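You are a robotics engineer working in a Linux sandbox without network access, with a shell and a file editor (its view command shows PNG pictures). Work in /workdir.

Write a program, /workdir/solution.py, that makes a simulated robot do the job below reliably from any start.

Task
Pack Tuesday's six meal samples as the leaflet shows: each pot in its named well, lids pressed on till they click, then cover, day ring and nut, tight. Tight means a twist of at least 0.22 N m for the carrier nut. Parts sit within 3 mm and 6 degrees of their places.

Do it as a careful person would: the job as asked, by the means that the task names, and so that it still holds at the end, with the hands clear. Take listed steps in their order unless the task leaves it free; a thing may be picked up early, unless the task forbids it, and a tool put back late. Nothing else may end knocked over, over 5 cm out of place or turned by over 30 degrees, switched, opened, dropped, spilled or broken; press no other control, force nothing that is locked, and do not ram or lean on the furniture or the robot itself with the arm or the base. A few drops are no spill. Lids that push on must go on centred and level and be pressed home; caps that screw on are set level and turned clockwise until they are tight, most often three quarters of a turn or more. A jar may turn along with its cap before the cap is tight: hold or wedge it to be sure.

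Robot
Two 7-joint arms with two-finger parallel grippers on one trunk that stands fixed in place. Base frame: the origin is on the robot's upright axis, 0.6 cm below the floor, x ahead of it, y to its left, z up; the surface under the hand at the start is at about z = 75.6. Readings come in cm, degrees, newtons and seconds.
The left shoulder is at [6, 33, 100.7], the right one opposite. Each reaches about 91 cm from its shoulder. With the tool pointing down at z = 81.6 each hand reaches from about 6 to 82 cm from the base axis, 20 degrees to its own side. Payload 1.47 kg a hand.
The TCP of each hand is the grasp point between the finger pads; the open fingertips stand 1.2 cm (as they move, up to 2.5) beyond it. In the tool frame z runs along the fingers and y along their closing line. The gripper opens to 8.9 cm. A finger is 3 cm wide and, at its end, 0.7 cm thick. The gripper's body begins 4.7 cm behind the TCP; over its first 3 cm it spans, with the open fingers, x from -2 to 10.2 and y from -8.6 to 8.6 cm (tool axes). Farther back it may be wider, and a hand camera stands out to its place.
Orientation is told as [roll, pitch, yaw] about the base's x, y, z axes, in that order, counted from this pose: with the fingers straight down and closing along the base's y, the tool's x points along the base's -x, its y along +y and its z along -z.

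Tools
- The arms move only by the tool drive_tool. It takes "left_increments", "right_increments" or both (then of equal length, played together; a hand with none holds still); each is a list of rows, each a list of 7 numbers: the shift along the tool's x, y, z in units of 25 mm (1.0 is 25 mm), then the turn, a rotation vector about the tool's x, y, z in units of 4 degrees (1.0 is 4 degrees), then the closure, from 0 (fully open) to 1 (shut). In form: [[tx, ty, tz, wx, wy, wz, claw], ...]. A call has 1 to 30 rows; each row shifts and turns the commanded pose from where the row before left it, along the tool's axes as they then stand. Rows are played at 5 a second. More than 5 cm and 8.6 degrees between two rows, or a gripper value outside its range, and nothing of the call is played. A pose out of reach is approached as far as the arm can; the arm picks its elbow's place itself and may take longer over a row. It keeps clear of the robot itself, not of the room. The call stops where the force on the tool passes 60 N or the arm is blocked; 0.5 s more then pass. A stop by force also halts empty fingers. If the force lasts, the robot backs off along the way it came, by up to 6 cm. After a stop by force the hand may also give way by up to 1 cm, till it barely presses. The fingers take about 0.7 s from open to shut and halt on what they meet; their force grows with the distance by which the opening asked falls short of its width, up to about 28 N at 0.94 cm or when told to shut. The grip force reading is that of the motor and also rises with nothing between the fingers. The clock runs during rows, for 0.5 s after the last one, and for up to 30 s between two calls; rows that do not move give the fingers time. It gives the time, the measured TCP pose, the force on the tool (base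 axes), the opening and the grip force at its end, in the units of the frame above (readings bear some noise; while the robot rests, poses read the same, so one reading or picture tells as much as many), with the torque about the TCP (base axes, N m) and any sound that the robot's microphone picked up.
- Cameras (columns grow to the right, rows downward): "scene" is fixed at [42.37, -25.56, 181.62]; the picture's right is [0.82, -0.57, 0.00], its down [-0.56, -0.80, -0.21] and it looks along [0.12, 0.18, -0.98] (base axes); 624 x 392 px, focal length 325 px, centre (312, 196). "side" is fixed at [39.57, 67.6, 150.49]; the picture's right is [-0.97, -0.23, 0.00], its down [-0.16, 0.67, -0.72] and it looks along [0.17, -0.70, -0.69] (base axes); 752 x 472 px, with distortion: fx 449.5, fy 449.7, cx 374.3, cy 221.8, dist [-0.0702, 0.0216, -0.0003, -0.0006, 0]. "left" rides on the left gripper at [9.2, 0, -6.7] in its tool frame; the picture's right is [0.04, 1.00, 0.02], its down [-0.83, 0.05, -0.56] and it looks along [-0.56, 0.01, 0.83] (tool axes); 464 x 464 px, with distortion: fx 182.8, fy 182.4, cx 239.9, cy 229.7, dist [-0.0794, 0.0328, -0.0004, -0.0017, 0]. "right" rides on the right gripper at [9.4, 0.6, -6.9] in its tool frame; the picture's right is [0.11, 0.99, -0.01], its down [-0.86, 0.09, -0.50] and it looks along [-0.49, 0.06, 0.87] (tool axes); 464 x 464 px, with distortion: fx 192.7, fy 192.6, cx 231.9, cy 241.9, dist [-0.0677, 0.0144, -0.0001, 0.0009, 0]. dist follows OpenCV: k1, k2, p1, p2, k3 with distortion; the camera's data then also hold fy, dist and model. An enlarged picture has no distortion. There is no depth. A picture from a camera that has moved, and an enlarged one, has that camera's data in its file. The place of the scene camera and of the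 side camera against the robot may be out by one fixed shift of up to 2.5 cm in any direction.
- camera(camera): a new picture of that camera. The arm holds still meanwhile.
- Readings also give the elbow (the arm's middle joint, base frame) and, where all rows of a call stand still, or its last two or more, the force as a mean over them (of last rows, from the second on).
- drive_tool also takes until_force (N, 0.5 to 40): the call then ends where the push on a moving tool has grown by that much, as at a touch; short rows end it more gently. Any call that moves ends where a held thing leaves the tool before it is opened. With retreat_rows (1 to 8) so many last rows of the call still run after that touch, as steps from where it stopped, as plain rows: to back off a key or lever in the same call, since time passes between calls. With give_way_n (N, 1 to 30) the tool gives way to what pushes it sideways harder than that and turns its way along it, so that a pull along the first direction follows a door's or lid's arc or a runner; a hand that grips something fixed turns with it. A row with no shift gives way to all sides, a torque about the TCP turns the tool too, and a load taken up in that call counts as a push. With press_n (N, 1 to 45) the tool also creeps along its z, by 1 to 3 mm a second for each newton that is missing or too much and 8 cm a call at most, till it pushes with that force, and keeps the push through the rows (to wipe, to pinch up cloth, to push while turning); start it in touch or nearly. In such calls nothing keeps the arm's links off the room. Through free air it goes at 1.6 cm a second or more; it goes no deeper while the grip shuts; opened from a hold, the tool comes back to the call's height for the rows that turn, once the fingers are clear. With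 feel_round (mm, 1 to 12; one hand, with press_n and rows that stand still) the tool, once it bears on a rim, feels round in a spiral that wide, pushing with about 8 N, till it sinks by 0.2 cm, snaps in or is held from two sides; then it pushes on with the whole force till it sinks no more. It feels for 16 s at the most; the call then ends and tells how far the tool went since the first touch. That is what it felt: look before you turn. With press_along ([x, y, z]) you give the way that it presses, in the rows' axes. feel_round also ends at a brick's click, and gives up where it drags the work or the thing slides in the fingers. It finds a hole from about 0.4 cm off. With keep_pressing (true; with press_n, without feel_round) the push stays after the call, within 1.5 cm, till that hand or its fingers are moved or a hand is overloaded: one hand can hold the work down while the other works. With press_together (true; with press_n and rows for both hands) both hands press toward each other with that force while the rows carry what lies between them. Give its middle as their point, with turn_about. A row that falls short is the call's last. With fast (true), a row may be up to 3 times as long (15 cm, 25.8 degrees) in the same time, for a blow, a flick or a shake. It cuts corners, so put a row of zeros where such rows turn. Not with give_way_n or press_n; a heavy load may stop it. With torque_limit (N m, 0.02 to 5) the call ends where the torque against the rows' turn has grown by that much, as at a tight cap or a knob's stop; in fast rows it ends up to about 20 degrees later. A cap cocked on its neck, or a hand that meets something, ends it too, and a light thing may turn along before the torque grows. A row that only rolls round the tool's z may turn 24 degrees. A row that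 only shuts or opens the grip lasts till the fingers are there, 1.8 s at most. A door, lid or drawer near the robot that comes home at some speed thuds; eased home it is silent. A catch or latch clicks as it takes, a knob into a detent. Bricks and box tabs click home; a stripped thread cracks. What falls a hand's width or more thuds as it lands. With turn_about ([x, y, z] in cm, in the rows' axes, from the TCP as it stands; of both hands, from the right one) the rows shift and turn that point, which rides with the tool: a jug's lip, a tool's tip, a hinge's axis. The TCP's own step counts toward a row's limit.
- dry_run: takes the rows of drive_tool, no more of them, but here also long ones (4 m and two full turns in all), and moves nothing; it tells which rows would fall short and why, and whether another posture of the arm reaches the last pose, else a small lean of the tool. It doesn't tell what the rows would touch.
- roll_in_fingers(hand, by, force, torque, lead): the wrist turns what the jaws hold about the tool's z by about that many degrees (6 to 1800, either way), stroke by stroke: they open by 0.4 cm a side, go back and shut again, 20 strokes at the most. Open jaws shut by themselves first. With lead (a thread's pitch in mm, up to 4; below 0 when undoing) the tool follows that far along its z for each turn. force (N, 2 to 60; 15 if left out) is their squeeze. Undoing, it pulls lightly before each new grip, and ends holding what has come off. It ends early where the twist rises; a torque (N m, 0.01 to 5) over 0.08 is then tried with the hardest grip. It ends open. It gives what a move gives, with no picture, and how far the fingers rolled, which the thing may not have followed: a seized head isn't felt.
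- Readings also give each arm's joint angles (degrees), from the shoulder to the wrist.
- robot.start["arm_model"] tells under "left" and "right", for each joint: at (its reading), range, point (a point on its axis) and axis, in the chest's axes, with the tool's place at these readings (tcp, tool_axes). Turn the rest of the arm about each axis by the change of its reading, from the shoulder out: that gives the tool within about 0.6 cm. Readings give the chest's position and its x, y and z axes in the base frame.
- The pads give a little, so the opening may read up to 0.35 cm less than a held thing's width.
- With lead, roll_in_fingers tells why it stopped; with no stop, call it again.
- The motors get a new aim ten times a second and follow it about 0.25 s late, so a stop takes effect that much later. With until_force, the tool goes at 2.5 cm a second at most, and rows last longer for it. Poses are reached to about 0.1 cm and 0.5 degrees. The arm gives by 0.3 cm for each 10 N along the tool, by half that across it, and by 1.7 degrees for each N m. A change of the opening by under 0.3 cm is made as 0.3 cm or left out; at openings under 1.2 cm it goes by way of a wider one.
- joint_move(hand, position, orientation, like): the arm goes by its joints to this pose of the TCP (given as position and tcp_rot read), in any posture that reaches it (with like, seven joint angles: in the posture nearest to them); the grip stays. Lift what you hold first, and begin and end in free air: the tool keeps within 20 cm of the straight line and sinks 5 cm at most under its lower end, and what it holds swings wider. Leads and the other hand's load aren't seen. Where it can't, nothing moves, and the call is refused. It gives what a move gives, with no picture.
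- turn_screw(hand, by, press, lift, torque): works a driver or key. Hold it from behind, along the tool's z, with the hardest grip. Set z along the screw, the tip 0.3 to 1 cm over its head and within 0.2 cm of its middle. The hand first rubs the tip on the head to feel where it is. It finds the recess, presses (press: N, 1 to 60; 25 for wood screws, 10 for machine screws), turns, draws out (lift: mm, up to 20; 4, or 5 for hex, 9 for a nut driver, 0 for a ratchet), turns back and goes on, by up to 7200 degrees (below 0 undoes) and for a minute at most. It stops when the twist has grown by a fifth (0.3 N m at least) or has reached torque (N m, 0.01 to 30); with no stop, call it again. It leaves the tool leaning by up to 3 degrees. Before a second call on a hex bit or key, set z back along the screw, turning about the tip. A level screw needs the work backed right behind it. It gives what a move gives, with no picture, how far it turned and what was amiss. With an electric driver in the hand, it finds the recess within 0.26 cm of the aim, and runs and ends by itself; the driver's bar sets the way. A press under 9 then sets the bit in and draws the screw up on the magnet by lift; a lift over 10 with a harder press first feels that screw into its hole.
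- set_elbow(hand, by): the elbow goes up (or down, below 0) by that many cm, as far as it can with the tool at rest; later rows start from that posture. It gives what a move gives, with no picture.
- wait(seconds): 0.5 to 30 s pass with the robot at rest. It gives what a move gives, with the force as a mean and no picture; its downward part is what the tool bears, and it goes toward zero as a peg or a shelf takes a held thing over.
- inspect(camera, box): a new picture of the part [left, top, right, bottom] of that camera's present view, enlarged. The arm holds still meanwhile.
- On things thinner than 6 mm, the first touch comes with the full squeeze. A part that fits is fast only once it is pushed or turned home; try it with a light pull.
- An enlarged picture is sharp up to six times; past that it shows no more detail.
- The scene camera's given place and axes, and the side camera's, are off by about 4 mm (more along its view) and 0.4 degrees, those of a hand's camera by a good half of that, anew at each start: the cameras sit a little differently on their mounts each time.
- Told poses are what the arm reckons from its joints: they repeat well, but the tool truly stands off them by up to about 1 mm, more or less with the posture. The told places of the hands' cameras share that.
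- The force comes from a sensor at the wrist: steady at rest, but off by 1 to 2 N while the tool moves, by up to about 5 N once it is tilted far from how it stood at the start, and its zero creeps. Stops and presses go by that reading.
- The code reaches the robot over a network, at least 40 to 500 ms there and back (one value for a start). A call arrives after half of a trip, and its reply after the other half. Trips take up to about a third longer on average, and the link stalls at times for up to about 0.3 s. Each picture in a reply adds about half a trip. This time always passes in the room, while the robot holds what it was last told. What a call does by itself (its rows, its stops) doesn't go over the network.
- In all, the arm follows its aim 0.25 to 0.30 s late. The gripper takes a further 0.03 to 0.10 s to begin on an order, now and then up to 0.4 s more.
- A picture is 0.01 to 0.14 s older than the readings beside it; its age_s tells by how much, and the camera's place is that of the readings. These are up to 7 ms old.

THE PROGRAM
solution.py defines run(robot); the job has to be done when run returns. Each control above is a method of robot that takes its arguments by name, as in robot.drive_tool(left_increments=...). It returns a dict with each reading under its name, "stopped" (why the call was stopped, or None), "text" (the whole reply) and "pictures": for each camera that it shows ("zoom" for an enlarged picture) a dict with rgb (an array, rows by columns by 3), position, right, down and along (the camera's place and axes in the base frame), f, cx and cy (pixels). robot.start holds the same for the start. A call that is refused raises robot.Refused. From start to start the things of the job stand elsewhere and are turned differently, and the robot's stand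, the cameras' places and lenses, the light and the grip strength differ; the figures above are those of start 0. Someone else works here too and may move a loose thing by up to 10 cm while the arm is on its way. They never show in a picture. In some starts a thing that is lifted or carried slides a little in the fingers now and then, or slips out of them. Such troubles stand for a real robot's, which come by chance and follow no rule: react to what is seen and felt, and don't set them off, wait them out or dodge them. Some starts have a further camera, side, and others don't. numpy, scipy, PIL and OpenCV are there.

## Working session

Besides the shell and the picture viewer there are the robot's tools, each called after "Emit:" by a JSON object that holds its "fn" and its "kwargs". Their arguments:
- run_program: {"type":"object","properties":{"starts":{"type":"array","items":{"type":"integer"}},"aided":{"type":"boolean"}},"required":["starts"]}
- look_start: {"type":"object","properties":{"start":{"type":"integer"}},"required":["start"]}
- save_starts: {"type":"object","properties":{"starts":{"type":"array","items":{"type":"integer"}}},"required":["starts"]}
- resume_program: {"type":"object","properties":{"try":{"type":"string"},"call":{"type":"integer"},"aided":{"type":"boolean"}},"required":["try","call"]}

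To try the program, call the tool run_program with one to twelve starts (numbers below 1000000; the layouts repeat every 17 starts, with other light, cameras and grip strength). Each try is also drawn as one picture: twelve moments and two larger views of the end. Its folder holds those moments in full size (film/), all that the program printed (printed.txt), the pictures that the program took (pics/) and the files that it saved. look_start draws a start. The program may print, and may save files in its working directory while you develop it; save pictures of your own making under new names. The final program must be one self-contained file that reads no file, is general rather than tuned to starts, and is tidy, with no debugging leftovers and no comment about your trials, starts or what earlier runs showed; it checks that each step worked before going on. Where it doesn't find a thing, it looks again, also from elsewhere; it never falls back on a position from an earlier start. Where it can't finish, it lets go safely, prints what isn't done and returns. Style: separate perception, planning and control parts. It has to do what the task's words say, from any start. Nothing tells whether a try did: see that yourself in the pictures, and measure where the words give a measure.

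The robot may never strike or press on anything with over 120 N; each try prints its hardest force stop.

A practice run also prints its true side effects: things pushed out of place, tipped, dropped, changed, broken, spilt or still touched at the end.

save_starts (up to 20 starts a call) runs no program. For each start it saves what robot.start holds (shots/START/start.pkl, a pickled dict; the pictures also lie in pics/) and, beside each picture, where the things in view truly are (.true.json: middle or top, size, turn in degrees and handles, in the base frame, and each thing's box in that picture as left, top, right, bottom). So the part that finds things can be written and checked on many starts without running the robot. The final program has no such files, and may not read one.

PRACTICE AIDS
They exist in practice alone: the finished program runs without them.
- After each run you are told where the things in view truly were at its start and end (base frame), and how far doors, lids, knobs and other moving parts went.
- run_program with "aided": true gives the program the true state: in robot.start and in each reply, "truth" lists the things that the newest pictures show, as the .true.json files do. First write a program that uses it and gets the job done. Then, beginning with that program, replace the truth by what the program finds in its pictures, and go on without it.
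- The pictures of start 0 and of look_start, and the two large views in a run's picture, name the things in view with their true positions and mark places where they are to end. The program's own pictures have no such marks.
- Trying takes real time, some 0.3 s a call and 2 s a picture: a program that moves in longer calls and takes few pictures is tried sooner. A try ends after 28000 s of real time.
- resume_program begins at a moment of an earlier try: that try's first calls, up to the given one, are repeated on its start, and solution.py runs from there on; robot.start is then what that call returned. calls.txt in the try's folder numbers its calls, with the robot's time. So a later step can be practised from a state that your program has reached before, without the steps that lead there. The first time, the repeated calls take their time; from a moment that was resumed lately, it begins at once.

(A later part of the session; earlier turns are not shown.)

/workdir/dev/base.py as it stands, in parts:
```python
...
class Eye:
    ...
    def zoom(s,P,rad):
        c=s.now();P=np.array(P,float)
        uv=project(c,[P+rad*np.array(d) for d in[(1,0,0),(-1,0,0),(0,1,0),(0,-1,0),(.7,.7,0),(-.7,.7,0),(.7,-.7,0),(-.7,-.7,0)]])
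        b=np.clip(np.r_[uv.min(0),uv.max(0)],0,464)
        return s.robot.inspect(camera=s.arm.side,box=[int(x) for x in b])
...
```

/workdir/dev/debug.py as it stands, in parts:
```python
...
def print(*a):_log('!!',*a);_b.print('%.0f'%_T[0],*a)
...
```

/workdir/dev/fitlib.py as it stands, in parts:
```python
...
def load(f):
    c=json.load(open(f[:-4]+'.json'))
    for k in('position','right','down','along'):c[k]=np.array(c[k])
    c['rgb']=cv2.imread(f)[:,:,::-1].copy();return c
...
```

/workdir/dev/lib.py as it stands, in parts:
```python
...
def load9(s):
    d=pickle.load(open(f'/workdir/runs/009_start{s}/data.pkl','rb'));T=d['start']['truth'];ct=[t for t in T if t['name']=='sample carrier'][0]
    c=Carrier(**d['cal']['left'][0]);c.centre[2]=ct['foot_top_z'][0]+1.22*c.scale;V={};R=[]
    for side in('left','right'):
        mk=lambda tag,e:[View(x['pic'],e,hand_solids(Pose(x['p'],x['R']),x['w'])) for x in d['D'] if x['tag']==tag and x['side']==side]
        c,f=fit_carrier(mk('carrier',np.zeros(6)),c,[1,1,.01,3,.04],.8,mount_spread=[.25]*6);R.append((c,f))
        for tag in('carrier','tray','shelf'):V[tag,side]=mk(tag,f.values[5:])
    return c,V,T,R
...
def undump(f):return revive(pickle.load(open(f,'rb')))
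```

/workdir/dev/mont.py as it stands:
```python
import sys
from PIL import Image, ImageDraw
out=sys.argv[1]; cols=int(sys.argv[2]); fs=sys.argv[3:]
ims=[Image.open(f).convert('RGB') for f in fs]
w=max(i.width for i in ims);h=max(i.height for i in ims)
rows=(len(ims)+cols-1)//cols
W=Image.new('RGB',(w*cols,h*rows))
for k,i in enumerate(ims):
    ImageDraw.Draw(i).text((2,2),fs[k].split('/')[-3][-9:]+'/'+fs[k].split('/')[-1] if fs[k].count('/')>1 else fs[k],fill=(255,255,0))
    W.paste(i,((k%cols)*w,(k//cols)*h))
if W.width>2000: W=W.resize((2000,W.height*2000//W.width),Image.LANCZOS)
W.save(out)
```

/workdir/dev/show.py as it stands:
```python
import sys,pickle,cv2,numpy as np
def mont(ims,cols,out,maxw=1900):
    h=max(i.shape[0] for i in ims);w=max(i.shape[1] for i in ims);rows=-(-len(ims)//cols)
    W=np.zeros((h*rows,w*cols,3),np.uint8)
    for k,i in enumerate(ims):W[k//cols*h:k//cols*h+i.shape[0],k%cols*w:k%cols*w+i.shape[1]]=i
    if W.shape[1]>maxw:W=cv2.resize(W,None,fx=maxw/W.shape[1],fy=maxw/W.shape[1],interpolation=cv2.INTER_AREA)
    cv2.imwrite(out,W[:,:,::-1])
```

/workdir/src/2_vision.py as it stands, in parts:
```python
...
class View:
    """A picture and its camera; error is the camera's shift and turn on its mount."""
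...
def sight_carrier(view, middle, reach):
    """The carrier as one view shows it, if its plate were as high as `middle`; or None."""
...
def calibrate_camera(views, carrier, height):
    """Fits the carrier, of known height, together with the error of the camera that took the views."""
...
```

```bash
cd /workdir && head -62 runs/010_start19/log.txt | cut -c1-200; python dev/mont.py out/a.png 3 runs/010_start19/{023_asm,048_asm,058_asm,084_asm,089_asm,111_asm}.jpg
```

```text
  0     0 l run<run [ 33.08  20.92 114.13] F [0. 0. 0.] Tz 0.0 w 8.89 q [  72  -40  -28  116  -18   99 -133]
  1     0 r run<run [ 37.75 -10.33 108.42] F [0. 0. 0.] Tz 0.0 w 8.89 q [  53  -17  -15  115   -4   82 -140]
  2     0 STEP peas
  3     3 l take_rest_posture<calibrate [36.02 42.   99.95] F [0.5 0.  0.4] Tz 0.01 w 8.89 q [ -13  -32   -2  140   -1   71 -125]
  4     5 r take_rest_posture<calibrate [ 35.98 -42.04 100.01] F [ 0.1 -0.2  0.1] Tz -0.01 w 8.89 q [ -13  -32   -2  140   -1   71 -125]
  5     9 l travel<view [ 46.8   11.87 106.78] F [ 0.9  0.2 -0.1] Tz 0.0 w 8.89 q [  1  -4  24 104   1  79 -80]
  7    13 l travel<view [43.51 16.89 95.56] F [0.6 0.4 0. ] Tz -0.02 w 8.89 q [ -5 -19  25 138  16  50 -36]
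  9    18 l travel<view [41.07 11.55 96.41] F [0.6 0.5 0.2] Tz -0.03 w 8.89 q [  15  -23   21  144  -10   41 -128]
 11    19 l set_fingers<touch_plate [41.06 11.52 96.38] F [ 0.4  0.  -0.1] Tz 0.0 w 0.0 q [  14  -23   21  144  -10   41 -128]
 12    22 l travel<touch_plate [41.42  8.86 83.25] F [0.  0.  0.1] Tz -0.01 w 0.0 q [  15    4   19  135   -2   39 -128]
 13    28 l feel<touch_plate [41.39  8.9  78.04] F [0.3 0.2 0.7] Tz -0.01 w 0.0 q [  16   12   17  137   -7   30 -124] stopped in row 28 (left hand): the force on the tool changed by as much as was as
 14    30 l shift<touch_plate [41.35  8.85 83.01] F [ 0.2 -0.2 -0.1] Tz -0.01 w 0.0 q [  14    5   19  136   -3   39 -127]
 15    33 l travel<rest [36.06 42.12 99.98] F [-0.6  0.2  0.2] Tz 0.0 w 0.0 q [ -11  -32   -4  140   -2   71 -124]
 16    38 r travel<view [ 46.17  13.49 105.34] F [-0.1 -0.2  0.2] Tz 0.0 w 8.89 q [ 30  33  32  60 -17  90 -70]
 18    41 r travel<view [46.21  9.37 97.46] F [-0.3  0.3  0.2] Tz -0.02 w 8.89 q [ 23  16  24  99  -4  56 -14]
 20    46 r travel<view [48.7  12.22 95.07] F [-0.2  0.1  0.6] Tz -0.02 w 8.89 q [  20   22   35  100  -36   49 -115]
 22    50 r travel<view [ 46.85  12.62 109.22] F [-0.2  0.1  0.2] Tz -0.01 w 8.89 q [ 26  27  33  64 -16  86 -87]
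 23    50 ASM find_assembly<survey [ 0.    0.11  0.01 -0.08] sup 0.92 486 [54.78 14.35 75.64] 36.4
 24    53 r travel<view [ 51.58  -3.21 107.5 ] F [-0.4  0.3  0.7] Tz -0.03 w 8.89 q [   9   -8   28  118  -25   42 -126]
 26    56 r travel<view [ 40.06   4.38 102.56] F [0.  0.2 0.1] Tz 0.0 w 8.89 q [ 15   6  34 100  -3  74 -96]
 28    59 r travel<view [ 46.06  -9.82 111.38] F [0.3 0.  0.3] Tz -0.01 w 8.89 q [  5  -2  23  95   1  86 -39]
 30    63 r travel<view [ 47.78 -11.35 109.27] F [-0.2  0.2  0.5] Tz -0.01 w 8.89 q [   6   -1   20   97    0   83 -132]
 32    66 r travel<rest [ 35.88 -41.93 100.11] F [0.3 0.4 0.4] Tz 0.0 w 8.89 q [ -18  -32    1  140    0   71 -127]
 33    70 l travel<view [ 51.38  23.72 108.61] F [0.7 0.  0. ] Tz 0.02 w 8.89 q [  -1  -24   18  131  -20   45 -127]
 35    73 l travel<view [ 40.99  23.96 102.58] F [0.3 0.3 0.2] Tz -0.01 w 8.89 q [  -1  -23   13  129    5   73 -104]
 37    76 l travel<view [ 43.29  39.65 113.43] F [ 0.2 -0.6  0.2] Tz -0.01 w 8.89 q [-22 -17  10 107   2  90 -49]
 39    79 l travel<view [ 47.19  38.84 110.36] F [ 0.  -0.2  0.1] Tz -0.01 w 8.89 q [  -9  -11    1  107    0   84 -134]
 40    79 SURVEY k 0.948 [54.78 14.35 75.64] [34.68 14.17 74.48] 0.5 2 17 of 17 [('cover', 60.0, 34.7), ('carrots', 47.4, -12.6), ('soup', 48.8, 37.5), ('peas', 49.1, -4.8), ('mash', 49.7, -20.6), ('b
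 40    79 PLAN peas left cost 0.2 tilt 0 spins 71 33 [49.12 -4.81 75.03] [61.11 11.58 75.64] True
 41    88 l travel<pick [49.18 -4.82 84.92] F [ 0.4 -0.2  0.4] Tz -0.01 w 5.81 q [ 18  29  26 100 -15  53 -98]
 42    88 FIT pick peas [-0.42 -0.32 -0.1   0.   -0.    0.  ] sup 0.80 133 [48.7  -5.13 74.93]
 43    90 l feel<pick [48.71 -5.13 83.23] F [ 0.5 -0.2  0.4] Tz 0.0 w 5.81 q [ 19  30  25 101 -16  51 -97]
 44    92 l feel<pick [48.7  -5.13 80.  ] F [ 0.2 -0.2  0.6] Tz -0.01 w 5.81 q [ 20  33  24 102 -18  47 -96]
 45    93 l set_fingers<grip [48.71 -5.15 80.04] F [0.1 0.1 0.6] Tz 0.0 w 4.84 q [ 20  33  24 102 -18  47 -96]
 46    95 l shift<pick [48.69 -5.13 84.83] F [-0.5 -0.5 -0.8] Tz -0.01 w 4.84 q [ 18  29  26 101 -15  53 -98]
 47    99 l travel<insert [61.15 11.51 84.  ] F [-0.2 -0.1 -0.3] Tz -0.01 w 4.84 q [   0   33   25   95  -16   54 -136]
 48    99 FIT check_grasp peas [-0.13 -0.01  0.1   0.44 -0.29  0.  ] sup 0.94 117 [61.27 11.52 78.79]
 48    99 ASM track_carrier<insert [-0.26 -0.07 -0.   -1.93] sup 0.47 240 [54.52 14.28 75.64] 34.4
 48    99 !! peas: the carrier isn't where it was
 49   104 l travel<set_down [40.6   6.8  82.64] F [-0.3 -0.6 -0.2] Tz -0.01 w 4.84 q [   3    7   33  134   -6   39 -110]
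 50   104 FIT check_grasp peas [ 0.02 -0.03 -0.04 -0.1  -0.68 -0.  ] sup 0.86 119 [40.72  6.87 77.48]
 51   105 l feel<lower [40.68  6.71 80.8 ] F [ 0.4 -0.4 -0.1] Tz 0.0 w 4.84 q [   3   10   33  135   -8   35 -110]
 52   107 l feel<lower [40.68  6.73 79.6 ] F [-0.8 -0.1  4.2] Tz 0.01 w 4.84 q [   4   12   32  135  -11   35 -108]
 53   108 l shift<release [40.69  6.73 79.61] F [-0.2 -0.4  0.7] Tz -0.01 w 4.84 q [   4   12   32  135  -10   35 -108]
 54   109 l set_fingers<let_go [40.64  6.76 79.59] F [ 0.1 -0.4  0. ] Tz 0.0 w 5.73 q [   4   12   32  135  -10   35 -108]
 55   111 l shift<release [40.65  6.72 84.28] F [-0.2 -0.3  0.3] Tz 0.0 w 5.73 q [   2    5   34  133   -3   42 -113]
 56   112 l shift<make_safe [40.66  6.73 87.37] F [ 0.  -0.7  0.1] Tz -0.01 w 5.73 q [   2    1   34  131    0   47 -115]
 56   112 STEP peas
 57   115 l travel<view [ 54.39  13.08 107.57] F [ 0.  -0.1 -0.9] Tz -0.01 w 8.89 q [ -2  10  27  88  -4  82 -95]
 58   115 ASM find_assembly<survey [-0.05 -0.65 -0.01 -1.31] sup 0.90 488 [54.73 13.7  75.64] 35.0
 59   118 l travel<view [ 53.3   23.44 107.6 ] F [0.3 0.  0.3] Tz 0.01 w 8.89 q [  -4  -19   21  129  -21   44 -127]
 61   122 l travel<view [ 40.98  23.24 102.64] F [-0.2 -0.8 -0.2] Tz -0.02 w 8.89 q [  -5  -23   17  129    7   73 -106]
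 63   125 l travel<view [ 55.26  39.06 107.42] F [ 0.  -0.5  0.1] Tz 0.0 w 8.89 q [-19   3  13  95   0  81 -43]
 65   128 l travel<view [ 53.03  38.14 107.36] F [-0.1 -0.8  0.9] Tz -0.01 w 8.89 q [ -19   -1   12  101    0   80 -133]
 67   131 l travel<rest [ 36.01  42.01 100.07] F [-0.4  0.   0.6] Tz 0.0 w 8.89 q [ -26  -32    7  140    4   71 -130]
 68   136 r travel<view [ 51.7   -3.8  107.53] F [0.4 0.  0.7] Tz 0.0 w 8.89 q [   0   -9   37  119  -22   41 -128]
 70   139 r travel<view [ 39.84   3.72 102.45] F [ 0.2  0.  -0.2] Tz -0.01 w 8.89 q [  6   5  42 102  -3  73 -96]
 72   143 r travel<view [ 54.03 -10.45 107.4 ] F [0.3 0.2 0.1] Tz -0.01 w 8.89 q [  0  11  28  86  -5  83 -39]
 74   146 r travel<view [ 51.79 -11.89 107.42] F [ 0.4  0.1 -0.1] Tz -0.01 w 8.89 q [  -6    5   33   93   -3   81 -131]
 75   146 SURVEY k 0.948 [54.73 13.7  75.64] [34.63 13.53 74.48] 0.5 2 17 of 17 [('cover', 60.4, 34.8), ('carrots', 47.4, -12.6), ('soup', 49.0, 37.6), ('mash', 49.6, -20.6), ('peas', 40.7, 6.9), ('be
 75   146 PLAN peas left cost 0.2 tilt 0 spins 73 34 [40.74  6.91 74.51] [60.99 10.79 75.64] True
 76   154 r travel<rest [ 35.99 -42.06 100.08] F [ 0.2 -0.1  0.3] Tz -0.01 w 8.89 q [ -31  -33   12  140    6   72 -133]
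```

View /workdir/out/a.png

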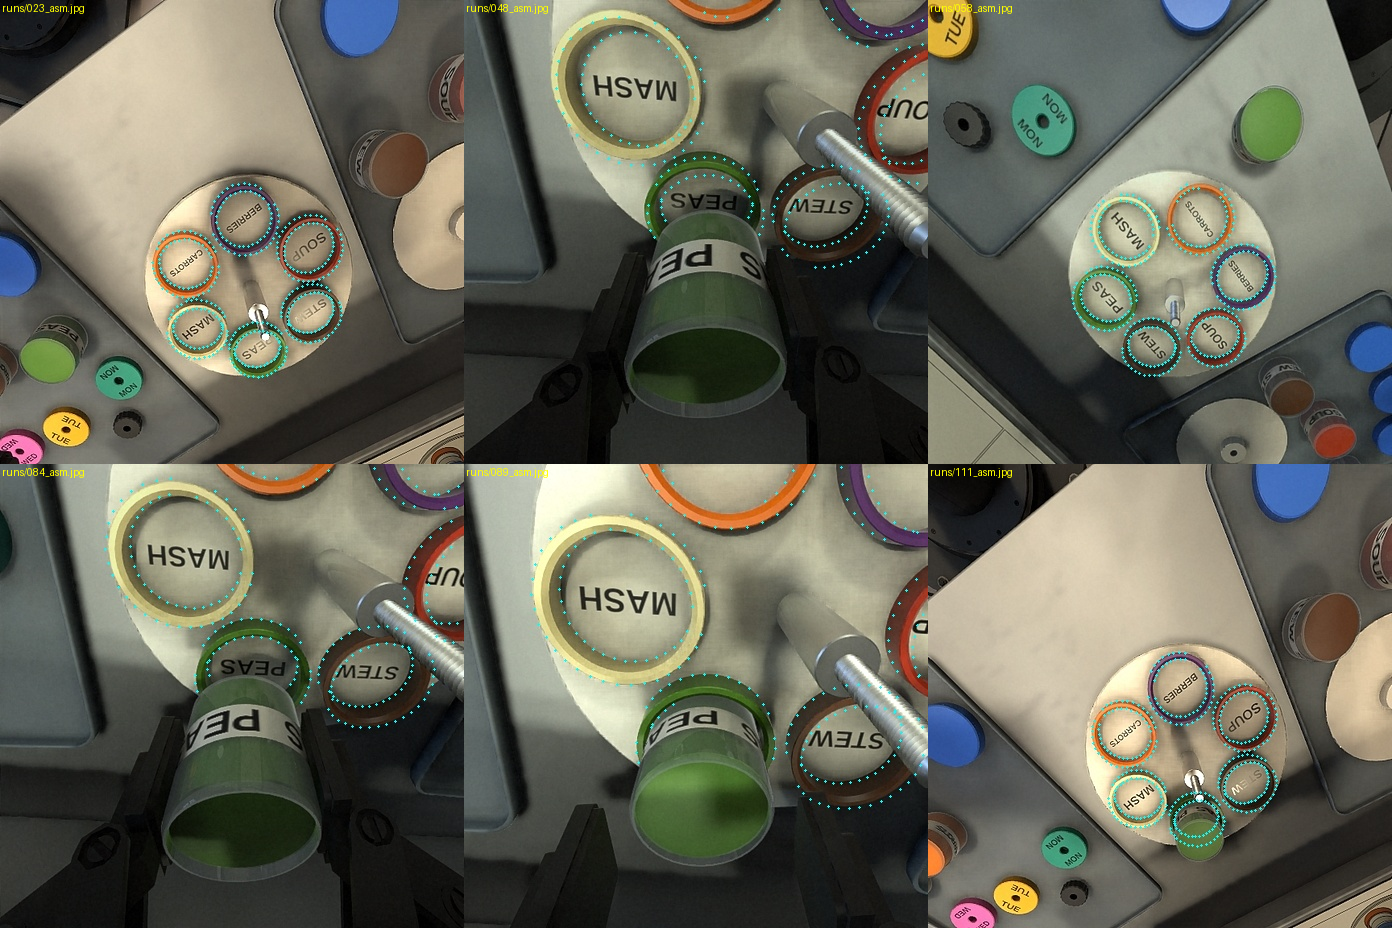

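```bash
cd /workdir && ls runs/010_start19/pics | head -30; python dev/mont.py out/a.png 3 $(ls runs/010_start19/pics/*zoom*.png | head -6); cat > dev/t1.py <<'E'
from lib import *
for s in (19,21):
    f=sorted(glob.glob(f'runs/010_start{s}/*_state.pkl'))[0]
    sc,err,op,st=undump(f);print(s,sc.carrier,err)
E
python dev/t1.py; python - <<'E'
import json
for s in (19,21):
  for t in json.load(open(f'/workdir/shots/{s}/pics/000_scene.true.json')):
    if 'carrier' in t['name']:print(t)
E
```

```text
000_left.json
000_left.png
000_right.json
000_right.png
000_scene.json
000_scene.png
000_side.json
000_side.png
001_left.json
001_left.png
002_right.json
002_right.png
007_zoom.json
007_zoom.png
010_zoom.json
010_zoom.png
012_zoom.json
012_zoom.png
022_zoom.json
022_zoom.png
025_zoom.json
025_zoom.png
028_zoom.json
028_zoom.png
030_zoom.json
030_zoom.png
033_zoom.json
033_zoom.png
035_zoom.json
035_zoom.png
19 Carrier(centre=array([54.78, 14.35, 75.64]), yaw=np.float64(36.35330067240351), scale=np.float64(0.9482992608235858), names=('stew', 'soup', 'berries', 'carrots', 'mash', 'peas')) [array([ 0.3 , -0.87,  1.19, -0.66, -1.  ,  1.11]), array([-0.1 , -0.8 ,  0.06, -0.49,  0.76, -0.38])]
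21 Carrier(centre=array([65.01,  6.46, 76.21]), yaw=np.float64(33.704827487774786), scale=np.float64(0.9942896907134084), names=('stew', 'soup', 'berries', 'carrots', 'mash', 'peas')) [array([-0.04, -0.11, -0.05,  0.09,  0.45,  0.07]), array([-0.02,  0.25, -0.15,  0.06, -0.22, -0.06])]Traceback (most recent call last):
  File "<stdin>", line 4, in <module>
TypeError: string indices must be integers, not 'str'
```

View /workdir/out/a.png

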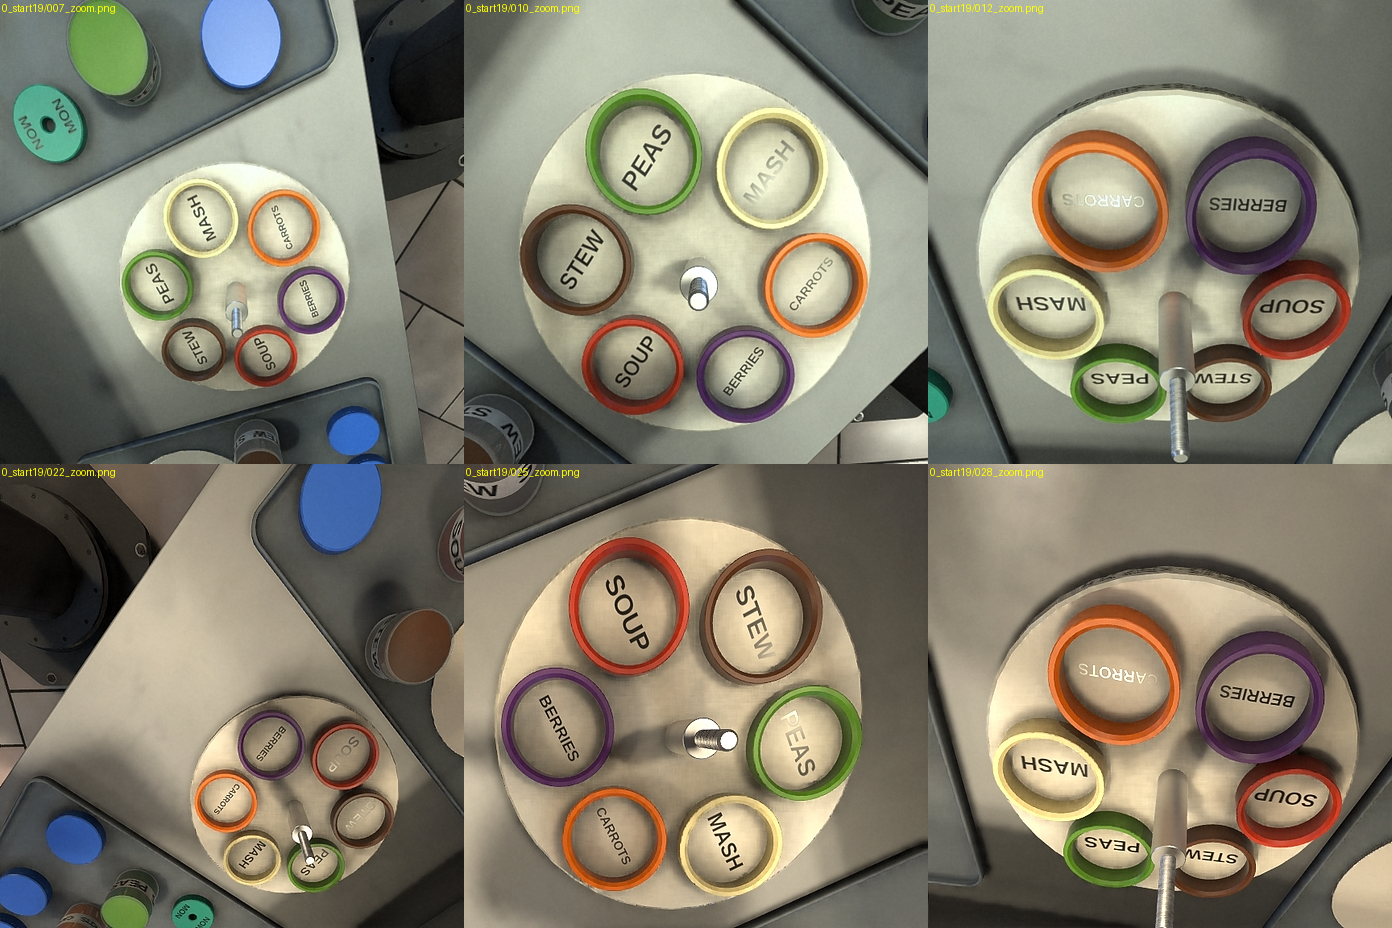

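```bash
cd /workdir && cat runs/010_start19/pics/007_zoom.json | head -c 900; echo; head -c 1200 shots/19/pics/000_scene.true.json; echo; cat >> dev/lib.py <<'E'
def loadpic(f):
    d=json.load(open(f.replace('.png','.json')));d={k:(np.array(v) if isinstance(v,list) else v) for k,v in d.items()}
    d['rgb']=cv2.imread(f)[:,:,::-1].copy();return d
E
cat > dev/t1.py <<'E'
from lib import *
c,V,T,R=load9(19)
for c,f in R:print(c,f)
fs=sorted(glob.glob('runs/010_start19/pics/*zoom.png'))
vs=[View(loadpic(f)) for f in fs[:6]]
ss=[sight_carrier(v,np.array([50,13,75.64]),20) for v in vs]
for s in ss:print(s)
print(calibrate_camera(vs[:3],ss[0],75.64))
E
python dev/t1.py
```

```text
{"position": [43.88, 3.27, 113.41], "right": [-0.9542, 0.2934, 0.0578], "down": [0.2869, 0.8439, 0.4533], "along": [0.0842, 0.4492, -0.8894], "f": 405.3, "cx": 260.8, "cy": 375.2, "age_s": 0.037}
{"time_s": 0.0, "things": [{"name": "sample carrier", "centre": [46.7, 13.0, 81.5], "size": [20.9, 20.9, 11.8], "yaw": -84.0, "tilt": 0, "foot_top_z": [75.6, 87.4], "box": [290, 171, 387, 267]}, {"name": "soup sample pot", "centre": [48.5, 37.5, 78.8], "size": [4.9, 4.9, 5.5], "yaw": -133.0, "tilt": 0, "foot_top_z": [76.1, 81.6], "box": [439, 187, 470, 214]}, {"name": "stew sample pot", "centre": [50.1, 29.4, 78.8], "size": [4.9, 4.9, 5.5], "yaw": -177.0, "tilt": 0, "foot_top_z": [76.1, 81.6], "box": [406, 202, 434, 229]}, {"name": "peas sample pot", "centre": [48.9, -5.0, 78.8], "size": [4.9, 4.9, 5.5], "yaw": -18.0, "tilt": 0, "foot_top_z": [76.1, 81.6], "box": [244, 231, 270, 256]}, {"name": "mash sample pot", "centre": [49.5, -20.7, 78.8], "size": [4.9, 4.9, 5.5], "yaw": 52.0, "tilt": 0, "foot_top_z": [76.1, 81.6], "box": [168, 250, 198, 275]}, {"name": "carrots sample pot", "centre": [47.3, -12.8, 78.8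], "size": [4.9, 4.9, 5.5], "yaw": 156.0, "tilt": 0, "foot_top_z": [76.1, 81.6], "box": [205, 231, 233, 257]}, {"name": "berries sample pot", "centre": [49.3, 47.4, 78.8], "size": [4.9, 4.9, 5.5], "yaw": -23.0, "tilt": 0, "foot_top_z": [76.1, 81.6], "box": [485, 181, 517, 208]}, 
Carrier(centre=array([46.82, 12.97, 76.74]), yaw=np.float64(35.650404903712904), scale=np.float64(0.9331305914168881), names=()) Fit(values=array([ 0.08, -0.03,  0.01, -0.28,  0.  ,  0.11, -0.09,  0.38, -0.2 ,  0.02,  0.41]), support=0.9326931238174438, count=1183)
Carrier(centre=array([46.73, 13.07, 76.74]), yaw=np.float64(35.6403765191082), scale=np.float64(0.9333694911672092), names=()) Fit(values=array([-0.09,  0.1 , -0.  , -0.01,  0.  ,  0.06, -0.15, -0.17,  0.04,  0.06, -0.15]), support=0.9327893257141113, count=1188)
Carrier(centre=array([47.05, 13.1 , 75.64]), yaw=np.float64(36.03799809914885), scale=np.float64(0.9697435455213421), names=())
Carrier(centre=array([46.91, 13.13, 75.64]), yaw=np.float64(36.03733394899421), scale=np.float64(0.984629487616719), names=())
Carrier(centre=array([47.53, 12.89, 75.64]), yaw=np.float64(36.06517717012599), scale=np.float64(0.9895288297626613), names=())
Carrier(centre=array([54.87, 13.64, 75.64]), yaw=np.float64(35.77213642948086), scale=np.float64(0.9599131476868159), names=())
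Carrier(centre=array([54.43, 13.82, 75.64]), yaw=np.float64(35.74737460080495), scale=np.float64(0.9649226188423304), names=())
Carrier(centre=array([55.52, 14.19, 75.64]), yaw=np.float64(35.757567260430264), scale=np.float64(0.9826919297875584), names=())
(Carrier(centre=array([47.12, 12.85, 75.65]), yaw=np.float64(34.60665930977083), scale=np.float64(0.938140214963908), names=()), Fit(values=array([ 0.07, -0.25,  0.01, -1.43, -0.03,  0.3 , -0.87,  1.19, -0.66, -1.  ,  1.11]), support=0.9325914978981018, count=1179))
```

```bash
cd /workdir && grep -n "FIT\|ASM\|!!\|PLAN\|lower" runs/010_start21/log.txt | cut -c1-190 | sed 's/ q \[[^]]*\]//' | head -90
```

```text
18: 23    50 ASM find_assembly<survey [-0.02 -0.05  0.    0.02] sup 0.81 488 [65.06  6.37 76.21] 33.3
29: 40    80 PLAN peas left cost 0.7 tilt 10 spins 72 31 [64.72 39.07 75.53] [71.52  3.11 76.21] True
31: 42    88 FIT pick peas [ 0.04  0.08 -0.06 -0.   -0.   -0.  ] sup 0.94 124 [64.76 39.15 75.47]
37: 48    99 FIT check_grasp peas [-0.02  0.    0.08 -0.04 -0.09  0.01] sup 0.94 123 [71.47  3.08 79.64]
38: 48    99 ASM track_carrier<insert [-0.07  0.08 -0.02  0.44] sup 0.87 228 [64.99  6.45 76.21] 33.7
39: 49   101 l feel<lower [71.49  3.25 83.72] F [ 0.2 -0.3 -0.2] Tz 0.0 w 5.11
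40: 50   103 l feel<lower [71.52  3.21 81.65] F [ 1.2 -0.1  1.8] Tz -0.02 w 5.11
43: 53   106 ASM track_carrier<check_seat [ 0.   -0.01 -0.01  0.02] sup 0.87 215 [64.99  6.45 76.21] 33.7
44: 53   106 FIT check_seat peas [ 0.12 -0.01 -0.08  1.1  -5.76 -0.04] sup 0.90 113 [71.9   3.28 76.15]
45: 53   106 PLAN peas left cost 1.2 tilt 16 spins 24 30 [71.9   3.28 76.15] [71.48  3.24 76.21] True
47: 55   108 FIT pick peas [-0.01 -0.01 -0.05 -0.63  0.17 -0.06] sup 0.83 113 [71.88  3.24 76.1 ]
53: 61   117 FIT check_grasp peas [ 0.01 -0.01 -0.08  0.14  5.48 -0.03] sup 0.94 131 [71.25  3.13 79.7 ]
54: 61   117 ASM track_carrier<insert [-0.02  0.01 -0.01 -0.02] sup 0.86 230 [64.97  6.46 76.21] 33.7
55: 62   118 l feel<lower [71.23  3.24 83.62] F [ 0.9  0.3 -0.4] Tz -0.02 w 5.23
56: 63   121 l feel<lower [71.27  3.19 81.54] F [-0.1  0.6  3.3] Tz -0.02 w 5.23
60: 67   124 ASM track_carrier<check_seat [ 0.04  0.   -0.01  0.01] sup 0.85 211 [65.01  6.46 76.21] 33.7
61: 67   124 FIT check_seat peas [-0.   -0.03 -0.02  0.67 -0.05 -0.  ] sup 0.92 113 [71.5   3.26 76.2 ]
63: 67   124 PLAN stew right cost 2.2 tilt 28 spins 69 154 [ 62.12 -30.03  75.51] [71.03 10.48 76.21] True
66: 70   134 FIT pick stew [-0.04  0.04 -0.   -0.   -0.   -0.  ] sup 0.92 112 [ 62.08 -29.99  75.51]
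72: 76   147 FIT check_grasp stew [-0.13  0.07  0.41  0.09  2.96  0.05] sup 0.91 104 [71.04 10.62 79.08]
73: 76   147 ASM track_carrier<insert [ 0.16 -0.04 -0.   -0.63] sup 0.83 88 [65.16  6.42 76.21] 33.1
74: 77   149 r feel<lower [70.98 10.22 84.3 ] F [-0.1  0.  -0.6] Tz 0.0 w 5.11
75: 78   151 r feel<lower [71.1  10.16 82.32] F [-0.4  0.   1.4] Tz -0.01 w 5.11
78: 81   154 ASM track_carrier<check_seat [-0.09  0.04 -0.   -0.02] sup 0.76 126 [65.08  6.46 76.21] 33.1
79: 81   154 FIT check_seat stew [ 0.16 -0.08 -0.06 -2.54 -1.53 -0.02] sup 0.88 102 [71.38 10.21 76.16]
81: 81   154 PLAN soup right cost 1.4 tilt 20 spins 72 45 [ 61.09 -21.05  75.53] [64.69 13.69 76.21] True
83: 83   161 FIT pick soup [-0.03 -0.14 -0.05 -0.   -0.    0.  ] sup 0.82 134 [ 61.06 -21.19  75.48]
89: 89   173 FIT check_grasp soup [-0.07  0.02  0.1   0.   -0.05 -0.  ] sup 0.87 129 [64.97 13.61 79.51]
90: 89   173 ASM track_carrier<insert [-0.03  0.03 -0.01  0.08] sup 0.77 267 [65.05  6.5  76.21] 33.1
91: 90   174 r feel<lower [64.56 13.73 83.93] F [-0.1  0.  -0.3] Tz 0.01 w 5.19
92: 91   177 r feel<lower [64.63 13.75 81.83] F [-0.9 -0.4  3.1] Tz -0.02 w 5.19
96: 95   180 ASM track_carrier<check_seat [-0.01 -0.   -0.01  0.06] sup 0.78 251 [65.04  6.49 76.21] 33.2
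97: 95   180 FIT check_seat soup [ 0.02  0.07 -0.03 -0.35  0.09 -0.  ] sup 0.73 113 [64.65 13.77 76.19]
99: 95   180 PLAN berries left cost 0.0 tilt 0 spins 68 60 [63.86 31.31 75.55] [58.58  9.76 76.21] True
102: 98   189 FIT pick berries [-0.05  0.01 -0.04 -0.    0.   -0.  ] sup 0.87 132 [63.8  31.32 75.5 ]
108:104   199 FIT check_grasp berries [-0.06  0.01  0.12  0.32 -0.14 -0.  ] sup 0.95 128 [58.67  9.86 79.39]
109:104   199 ASM track_carrier<insert [-0.13  0.03 -0.01  0.48] sup 0.84 236 [64.91  6.52 76.21] 33.7
110:105   201 l feel<lower [58.28  9.7  83.51] F [ 0.3  0.3 -0.3] Tz 0.0 w 5.19
111:106   204 l feel<lower [58.34  9.54 81.48] F [-1.2  0.7  4.1] Tz -0.02 w 5.19
115:110   207 ASM track_carrier<check_seat [ 0.    0.   -0.    0.02] sup 0.83 236 [64.91  6.53 76.21] 33.7
116:110   207 FIT check_seat berries [ 0.08  0.02 -0.19 -0.53 -1.34 -0.  ] sup 0.91 113 [58.57  9.72 76.03]
118:110   207 PLAN carrots right cost 0.2 tilt 0 spins 67 112 [ 62.18 -13.3   75.51] [58.89  2.51 76.21] True
121:113   214 FIT pick carrots [-0.02 -0.04 -0.02  0.    0.   -0.  ] sup 0.82 132 [ 62.16 -13.34  75.49]
127:119   224 FIT check_grasp carrots [-0.04  0.06  0.1  -0.03  0.12 -0.  ] sup 0.84 114 [58.94  2.53 79.6 ]
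128:119   224 ASM track_carrier<insert [ 0.13 -0.18 -0.01 -0.49] sup 0.73 243 [65.05  6.34 76.21] 33.2
129:120   226 r feel<lower [58.93  2.4  83.43] F [ 0.2  0.1 -0.5] Tz 0.0 w 5.15
130:121   229 r feel<lower [58.97  2.42 81.39] F [ 0.  -0.6  3. ] Tz 0.0 w 5.15
133:124   231 ASM track_carrier<check_seat [-0.01 -0.   -0.01  0.07] sup 0.73 228 [65.04  6.34 76.21] 33.3
134:124   231 FIT check_seat carrots [ 0.04  0.04 -0.04  0.09  1.39 -0.  ] sup 0.82 112 [58.96  2.41 76.17]
136:124   231 PLAN mash left cost 0.5 tilt 10 spins 70 48 [64.56 22.97 75.5 ] [65.45 -0.89 76.21] True
139:127   240 FIT pick mash [-0.04  0.01 -0.04 -0.    0.   -0.  ] sup 0.87 135 [64.53 22.97 75.46]
145:133   252 FIT check_grasp mash [-0.04  0.01  0.09  0.02 -0.12 -0.  ] sup 0.97 129 [65.58 -0.85 79.51]
146:133   252 ASM track_carrier<insert [-0.12  0.09  0.    0.31] sup 0.76 243 [64.92  6.43 76.21] 33.6
147:134   253 l feel<lower [65.35 -0.82 83.7 ] F [ 0.3  0.1 -0.1] Tz 0.0 w 5.15
148:135   256 l feel<lower [65.42 -0.77 81.66] F [-0.2  0.2  1.6] Tz 0.01 w 5.15
151:138   258 ASM track_carrier<check_seat [0.02 0.03 0.   0.08] sup 0.72 276 [64.94  6.46 76.21] 33.7
152:138   258 FIT check_seat mash [ 0.05  0.03 -0.05  2.45 -5.17 -0.  ] sup 0.80 113 [65.72 -0.61 76.18]
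153:138   258 PLAN mash left cost 0.6 tilt 16 spins 42 48 [65.72 -0.61 76.18] [65.4  -0.77 76.21] True
155:140   260 FIT pick mash [ 0.1  -0.01 -0.09 -0.85 -0.49 -0.1 ] sup 0.85 113 [65.84 -0.67 76.09]
161:146   269 FIT check_grasp mash [ 0.07  0.03 -0.11  0.44  5.6  -0.1 ] sup 0.91 128 [64.99 -0.98 79.74]
162:146   269 ASM track_carrier<insert [-0.02  0.03  0.    0.04] sup 0.74 259 [64.92  6.49 76.21] 33.7
163:147   271 l feel<lower [65.35 -0.77 83.59] F [ 0.6  0.5 -0.1] Tz -0.01 w 5.23
164:148   273 l feel<lower [65.3  -0.85 81.52] F [2.1 0.1 3.3] Tz 0.03 w 5.23
168:152   277 ASM track_carrier<check_seat [ 0.05 -0.04  0.01  0.04] sup 0.69 286 [64.97  6.46 76.21] 33.8
169:152   277 FIT check_seat mash [ 0.04  0.04 -0.08  2.52 -5.64  0.01] sup 0.79 113 [65.76 -0.6  76.15]
170:152   277 PLAN mash left cost 0.6 tilt 16 spins 42 48 [65.76 -0.6  76.15] [65.44 -0.77 76.21] True
172:154   279 FIT pick mash [ 0.03 -0.02 -0.09 -0.79 -0.15 -0.09] sup 0.87 113 [65.81 -0.66 76.06]
178:160   287 FIT check_grasp mash [-0.09  0.04  0.1   0.27 -0.42 -0.05] sup 0.64 124 [65.54 -0.76 79.62]
179:160   287 ASM track_carrier<insert [-0.05  0.    0.   -0.07] sup 0.75 270 [64.91  6.46 76.21] 33.7
180:161   289 l feel<lower [65.36 -0.78 83.61] F [0.5 0.1 0. ] Tz 0.01 w 5.19
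181:162   291 l feel<lower [65.41 -0.83 82.58] F [0.7 0.6 1. ] Tz -0.01 w 5.19 stopped in row 8 (left hand): the force on the tool changed by as much a
183:164   292 FIT check_grasp mash [ 0.03 -0.03 -0.07  0.32  0.19 -0.05] sup 0.64 125 [65.28 -0.77 80.05]
184:164   292 ASM track_carrier<insert [ 0.02 -0.    0.    0.03] sup 0.74 284 [64.93  6.46 76.21] 33.7
185:165   294 l feel<lower [65.43 -0.86 83.64] F [ 0.1 -0.1 -0.4] Tz 0.02 w 5.19
186:166   297 l feel<lower [65.52 -0.7  82.41] F [3.  0.8 0.9] Tz 0.01 w 5.19 stopped in row 10 (left hand): the force on the tool changed by as much a
188:168   298 FIT check_grasp mash [ 0.    0.01  0.05  0.    0.04 -0.  ] sup 0.61 128 [65.41 -0.75 80.02]
189:168   298 ASM track_carrier<insert [-0.02  0.02  0.   -0.09] sup 0.76 287 [64.91  6.48 76.21] 33.6
190:169   300 l feel<lower [65.38 -0.8  83.56] F [0.3 0.1 0. ] Tz 0.0 w 5.19
191:170   302 l feel<lower [65.52 -0.71 82.41] F [2.3 0.3 0.6] Tz 0.0 w 5.19 stopped in row 9 (left hand): the force on the tool changed by as much as 
193:171   304 !! mash: the mash stops 0.8 cm above its seat
195:173   310 FIT check_grasp mash [-0.04 -0.    0.03 -0.44  0.69  0.08] sup 0.69 128 [65.33 34.93 78.55]
196:174   311 l feel<lower [65.24 34.85 82.1 ] F [ 1.2 -0.4  0. ] Tz 0.04 w 5.19
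197:175   313 l feel<lower [65.26 34.78 80.86] F [0.3 0.1 2.2] Tz 0.04 w 5.19
203:180   320 ASM find_assembly<survey [-0.03 -0.02  0.   -0.14] sup 0.87 825 [64.87  6.46 76.21] 33.5
214:197   351 PLAN mash left cost 0.5 tilt 10 spins 71 48 [65.23 34.24 75.55] [65.31 -0.77 76.21] True
217:200   362 FIT pick mash [-0.04  0.06 -0.07 -0.   -0.   -0.  ] sup 0.85 132 [65.2  34.29 75.48]
223:206   375 FIT check_grasp mash [-0.03  0.04  0.09 -0.19 -0.06  0.03] sup 0.93 123 [65.3  -0.71 79.47]
224:206   375 ASM track_carrier<insert [0.05 0.02 0.01 0.06] sup 0.73 264 [64.92  6.47 76.21] 33.5
225:207   376 l feel<lower [65.29 -0.84 83.79] F [0.3 0.1 0.1] Tz 0.0 w 5.15
226:208   379 l feel<lower [65.33 -0.75 81.69] F [-0.5  0.5  3.8] Tz 0.01 w 5.15
```

```bash
cd /workdir && python dev/mont.py out/a.png 3 runs/010_start21/{048_check_grasp,053_check_seat,067_check_seat,138_check_seat,160_check_grasp,076_check_grasp}.jpg; sed -n 39,43p runs/010_start21/log.txt | cut -c1-150;  sed -n 147,151p runs/010_start21/log.txt | cut -c1-150
```

```text
 49   101 l feel<lower [71.49  3.25 83.72] F [ 0.2 -0.3 -0.2] Tz 0.0 w 5.11 q [  11   56   27   60  -31   61 -135]
 50   103 l feel<lower [71.52  3.21 81.65] F [ 1.2 -0.1  1.8] Tz -0.02 w 5.11 q [  11   57   26   62  -32   58 -133]
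 51   104 l set_fingers<let_go [71.45  3.26 81.51] F [ 0.2 -0.1  0.1] Tz 0.0 w 6.04 q [  11   56   26   62  -32   58 -132]
 52   106 l shift<release [71.49  3.24 86.32] F [ 0.2  0.2 -0.1] Tz -0.01 w 6.04 q [  11   54   27   59  -30   63 -134]
 53   106 ASM track_carrier<check_seat [ 0.   -0.01 -0.01  0.02] sup 0.87 215 [64.99  6.45 76.21] 33.7
134   253 l feel<lower [65.35 -0.82 83.7 ] F [ 0.3  0.1 -0.1] Tz 0.0 w 5.15 q [   9   50   34   73  -38   60 -110]
135   256 l feel<lower [65.42 -0.77 81.66] F [-0.2  0.2  1.6] Tz 0.01 w 5.15 q [  10   52   33   73  -39   58 -110]
136   257 l set_fingers<let_go [65.41 -0.77 81.55] F [0.5 0.1 0.7] Tz -0.01 w 6.04 q [  10   52   33   73  -39   58 -110]
137   258 l shift<release [65.38 -0.77 86.41] F [0.7 0.  0.7] Tz 0.0 w 6.04 q [   9   48   34   71  -37   63 -112]
138   258 ASM track_carrier<check_seat [0.02 0.03 0.   0.08] sup 0.72 276 [64.94  6.46 76.21] 33.7
```

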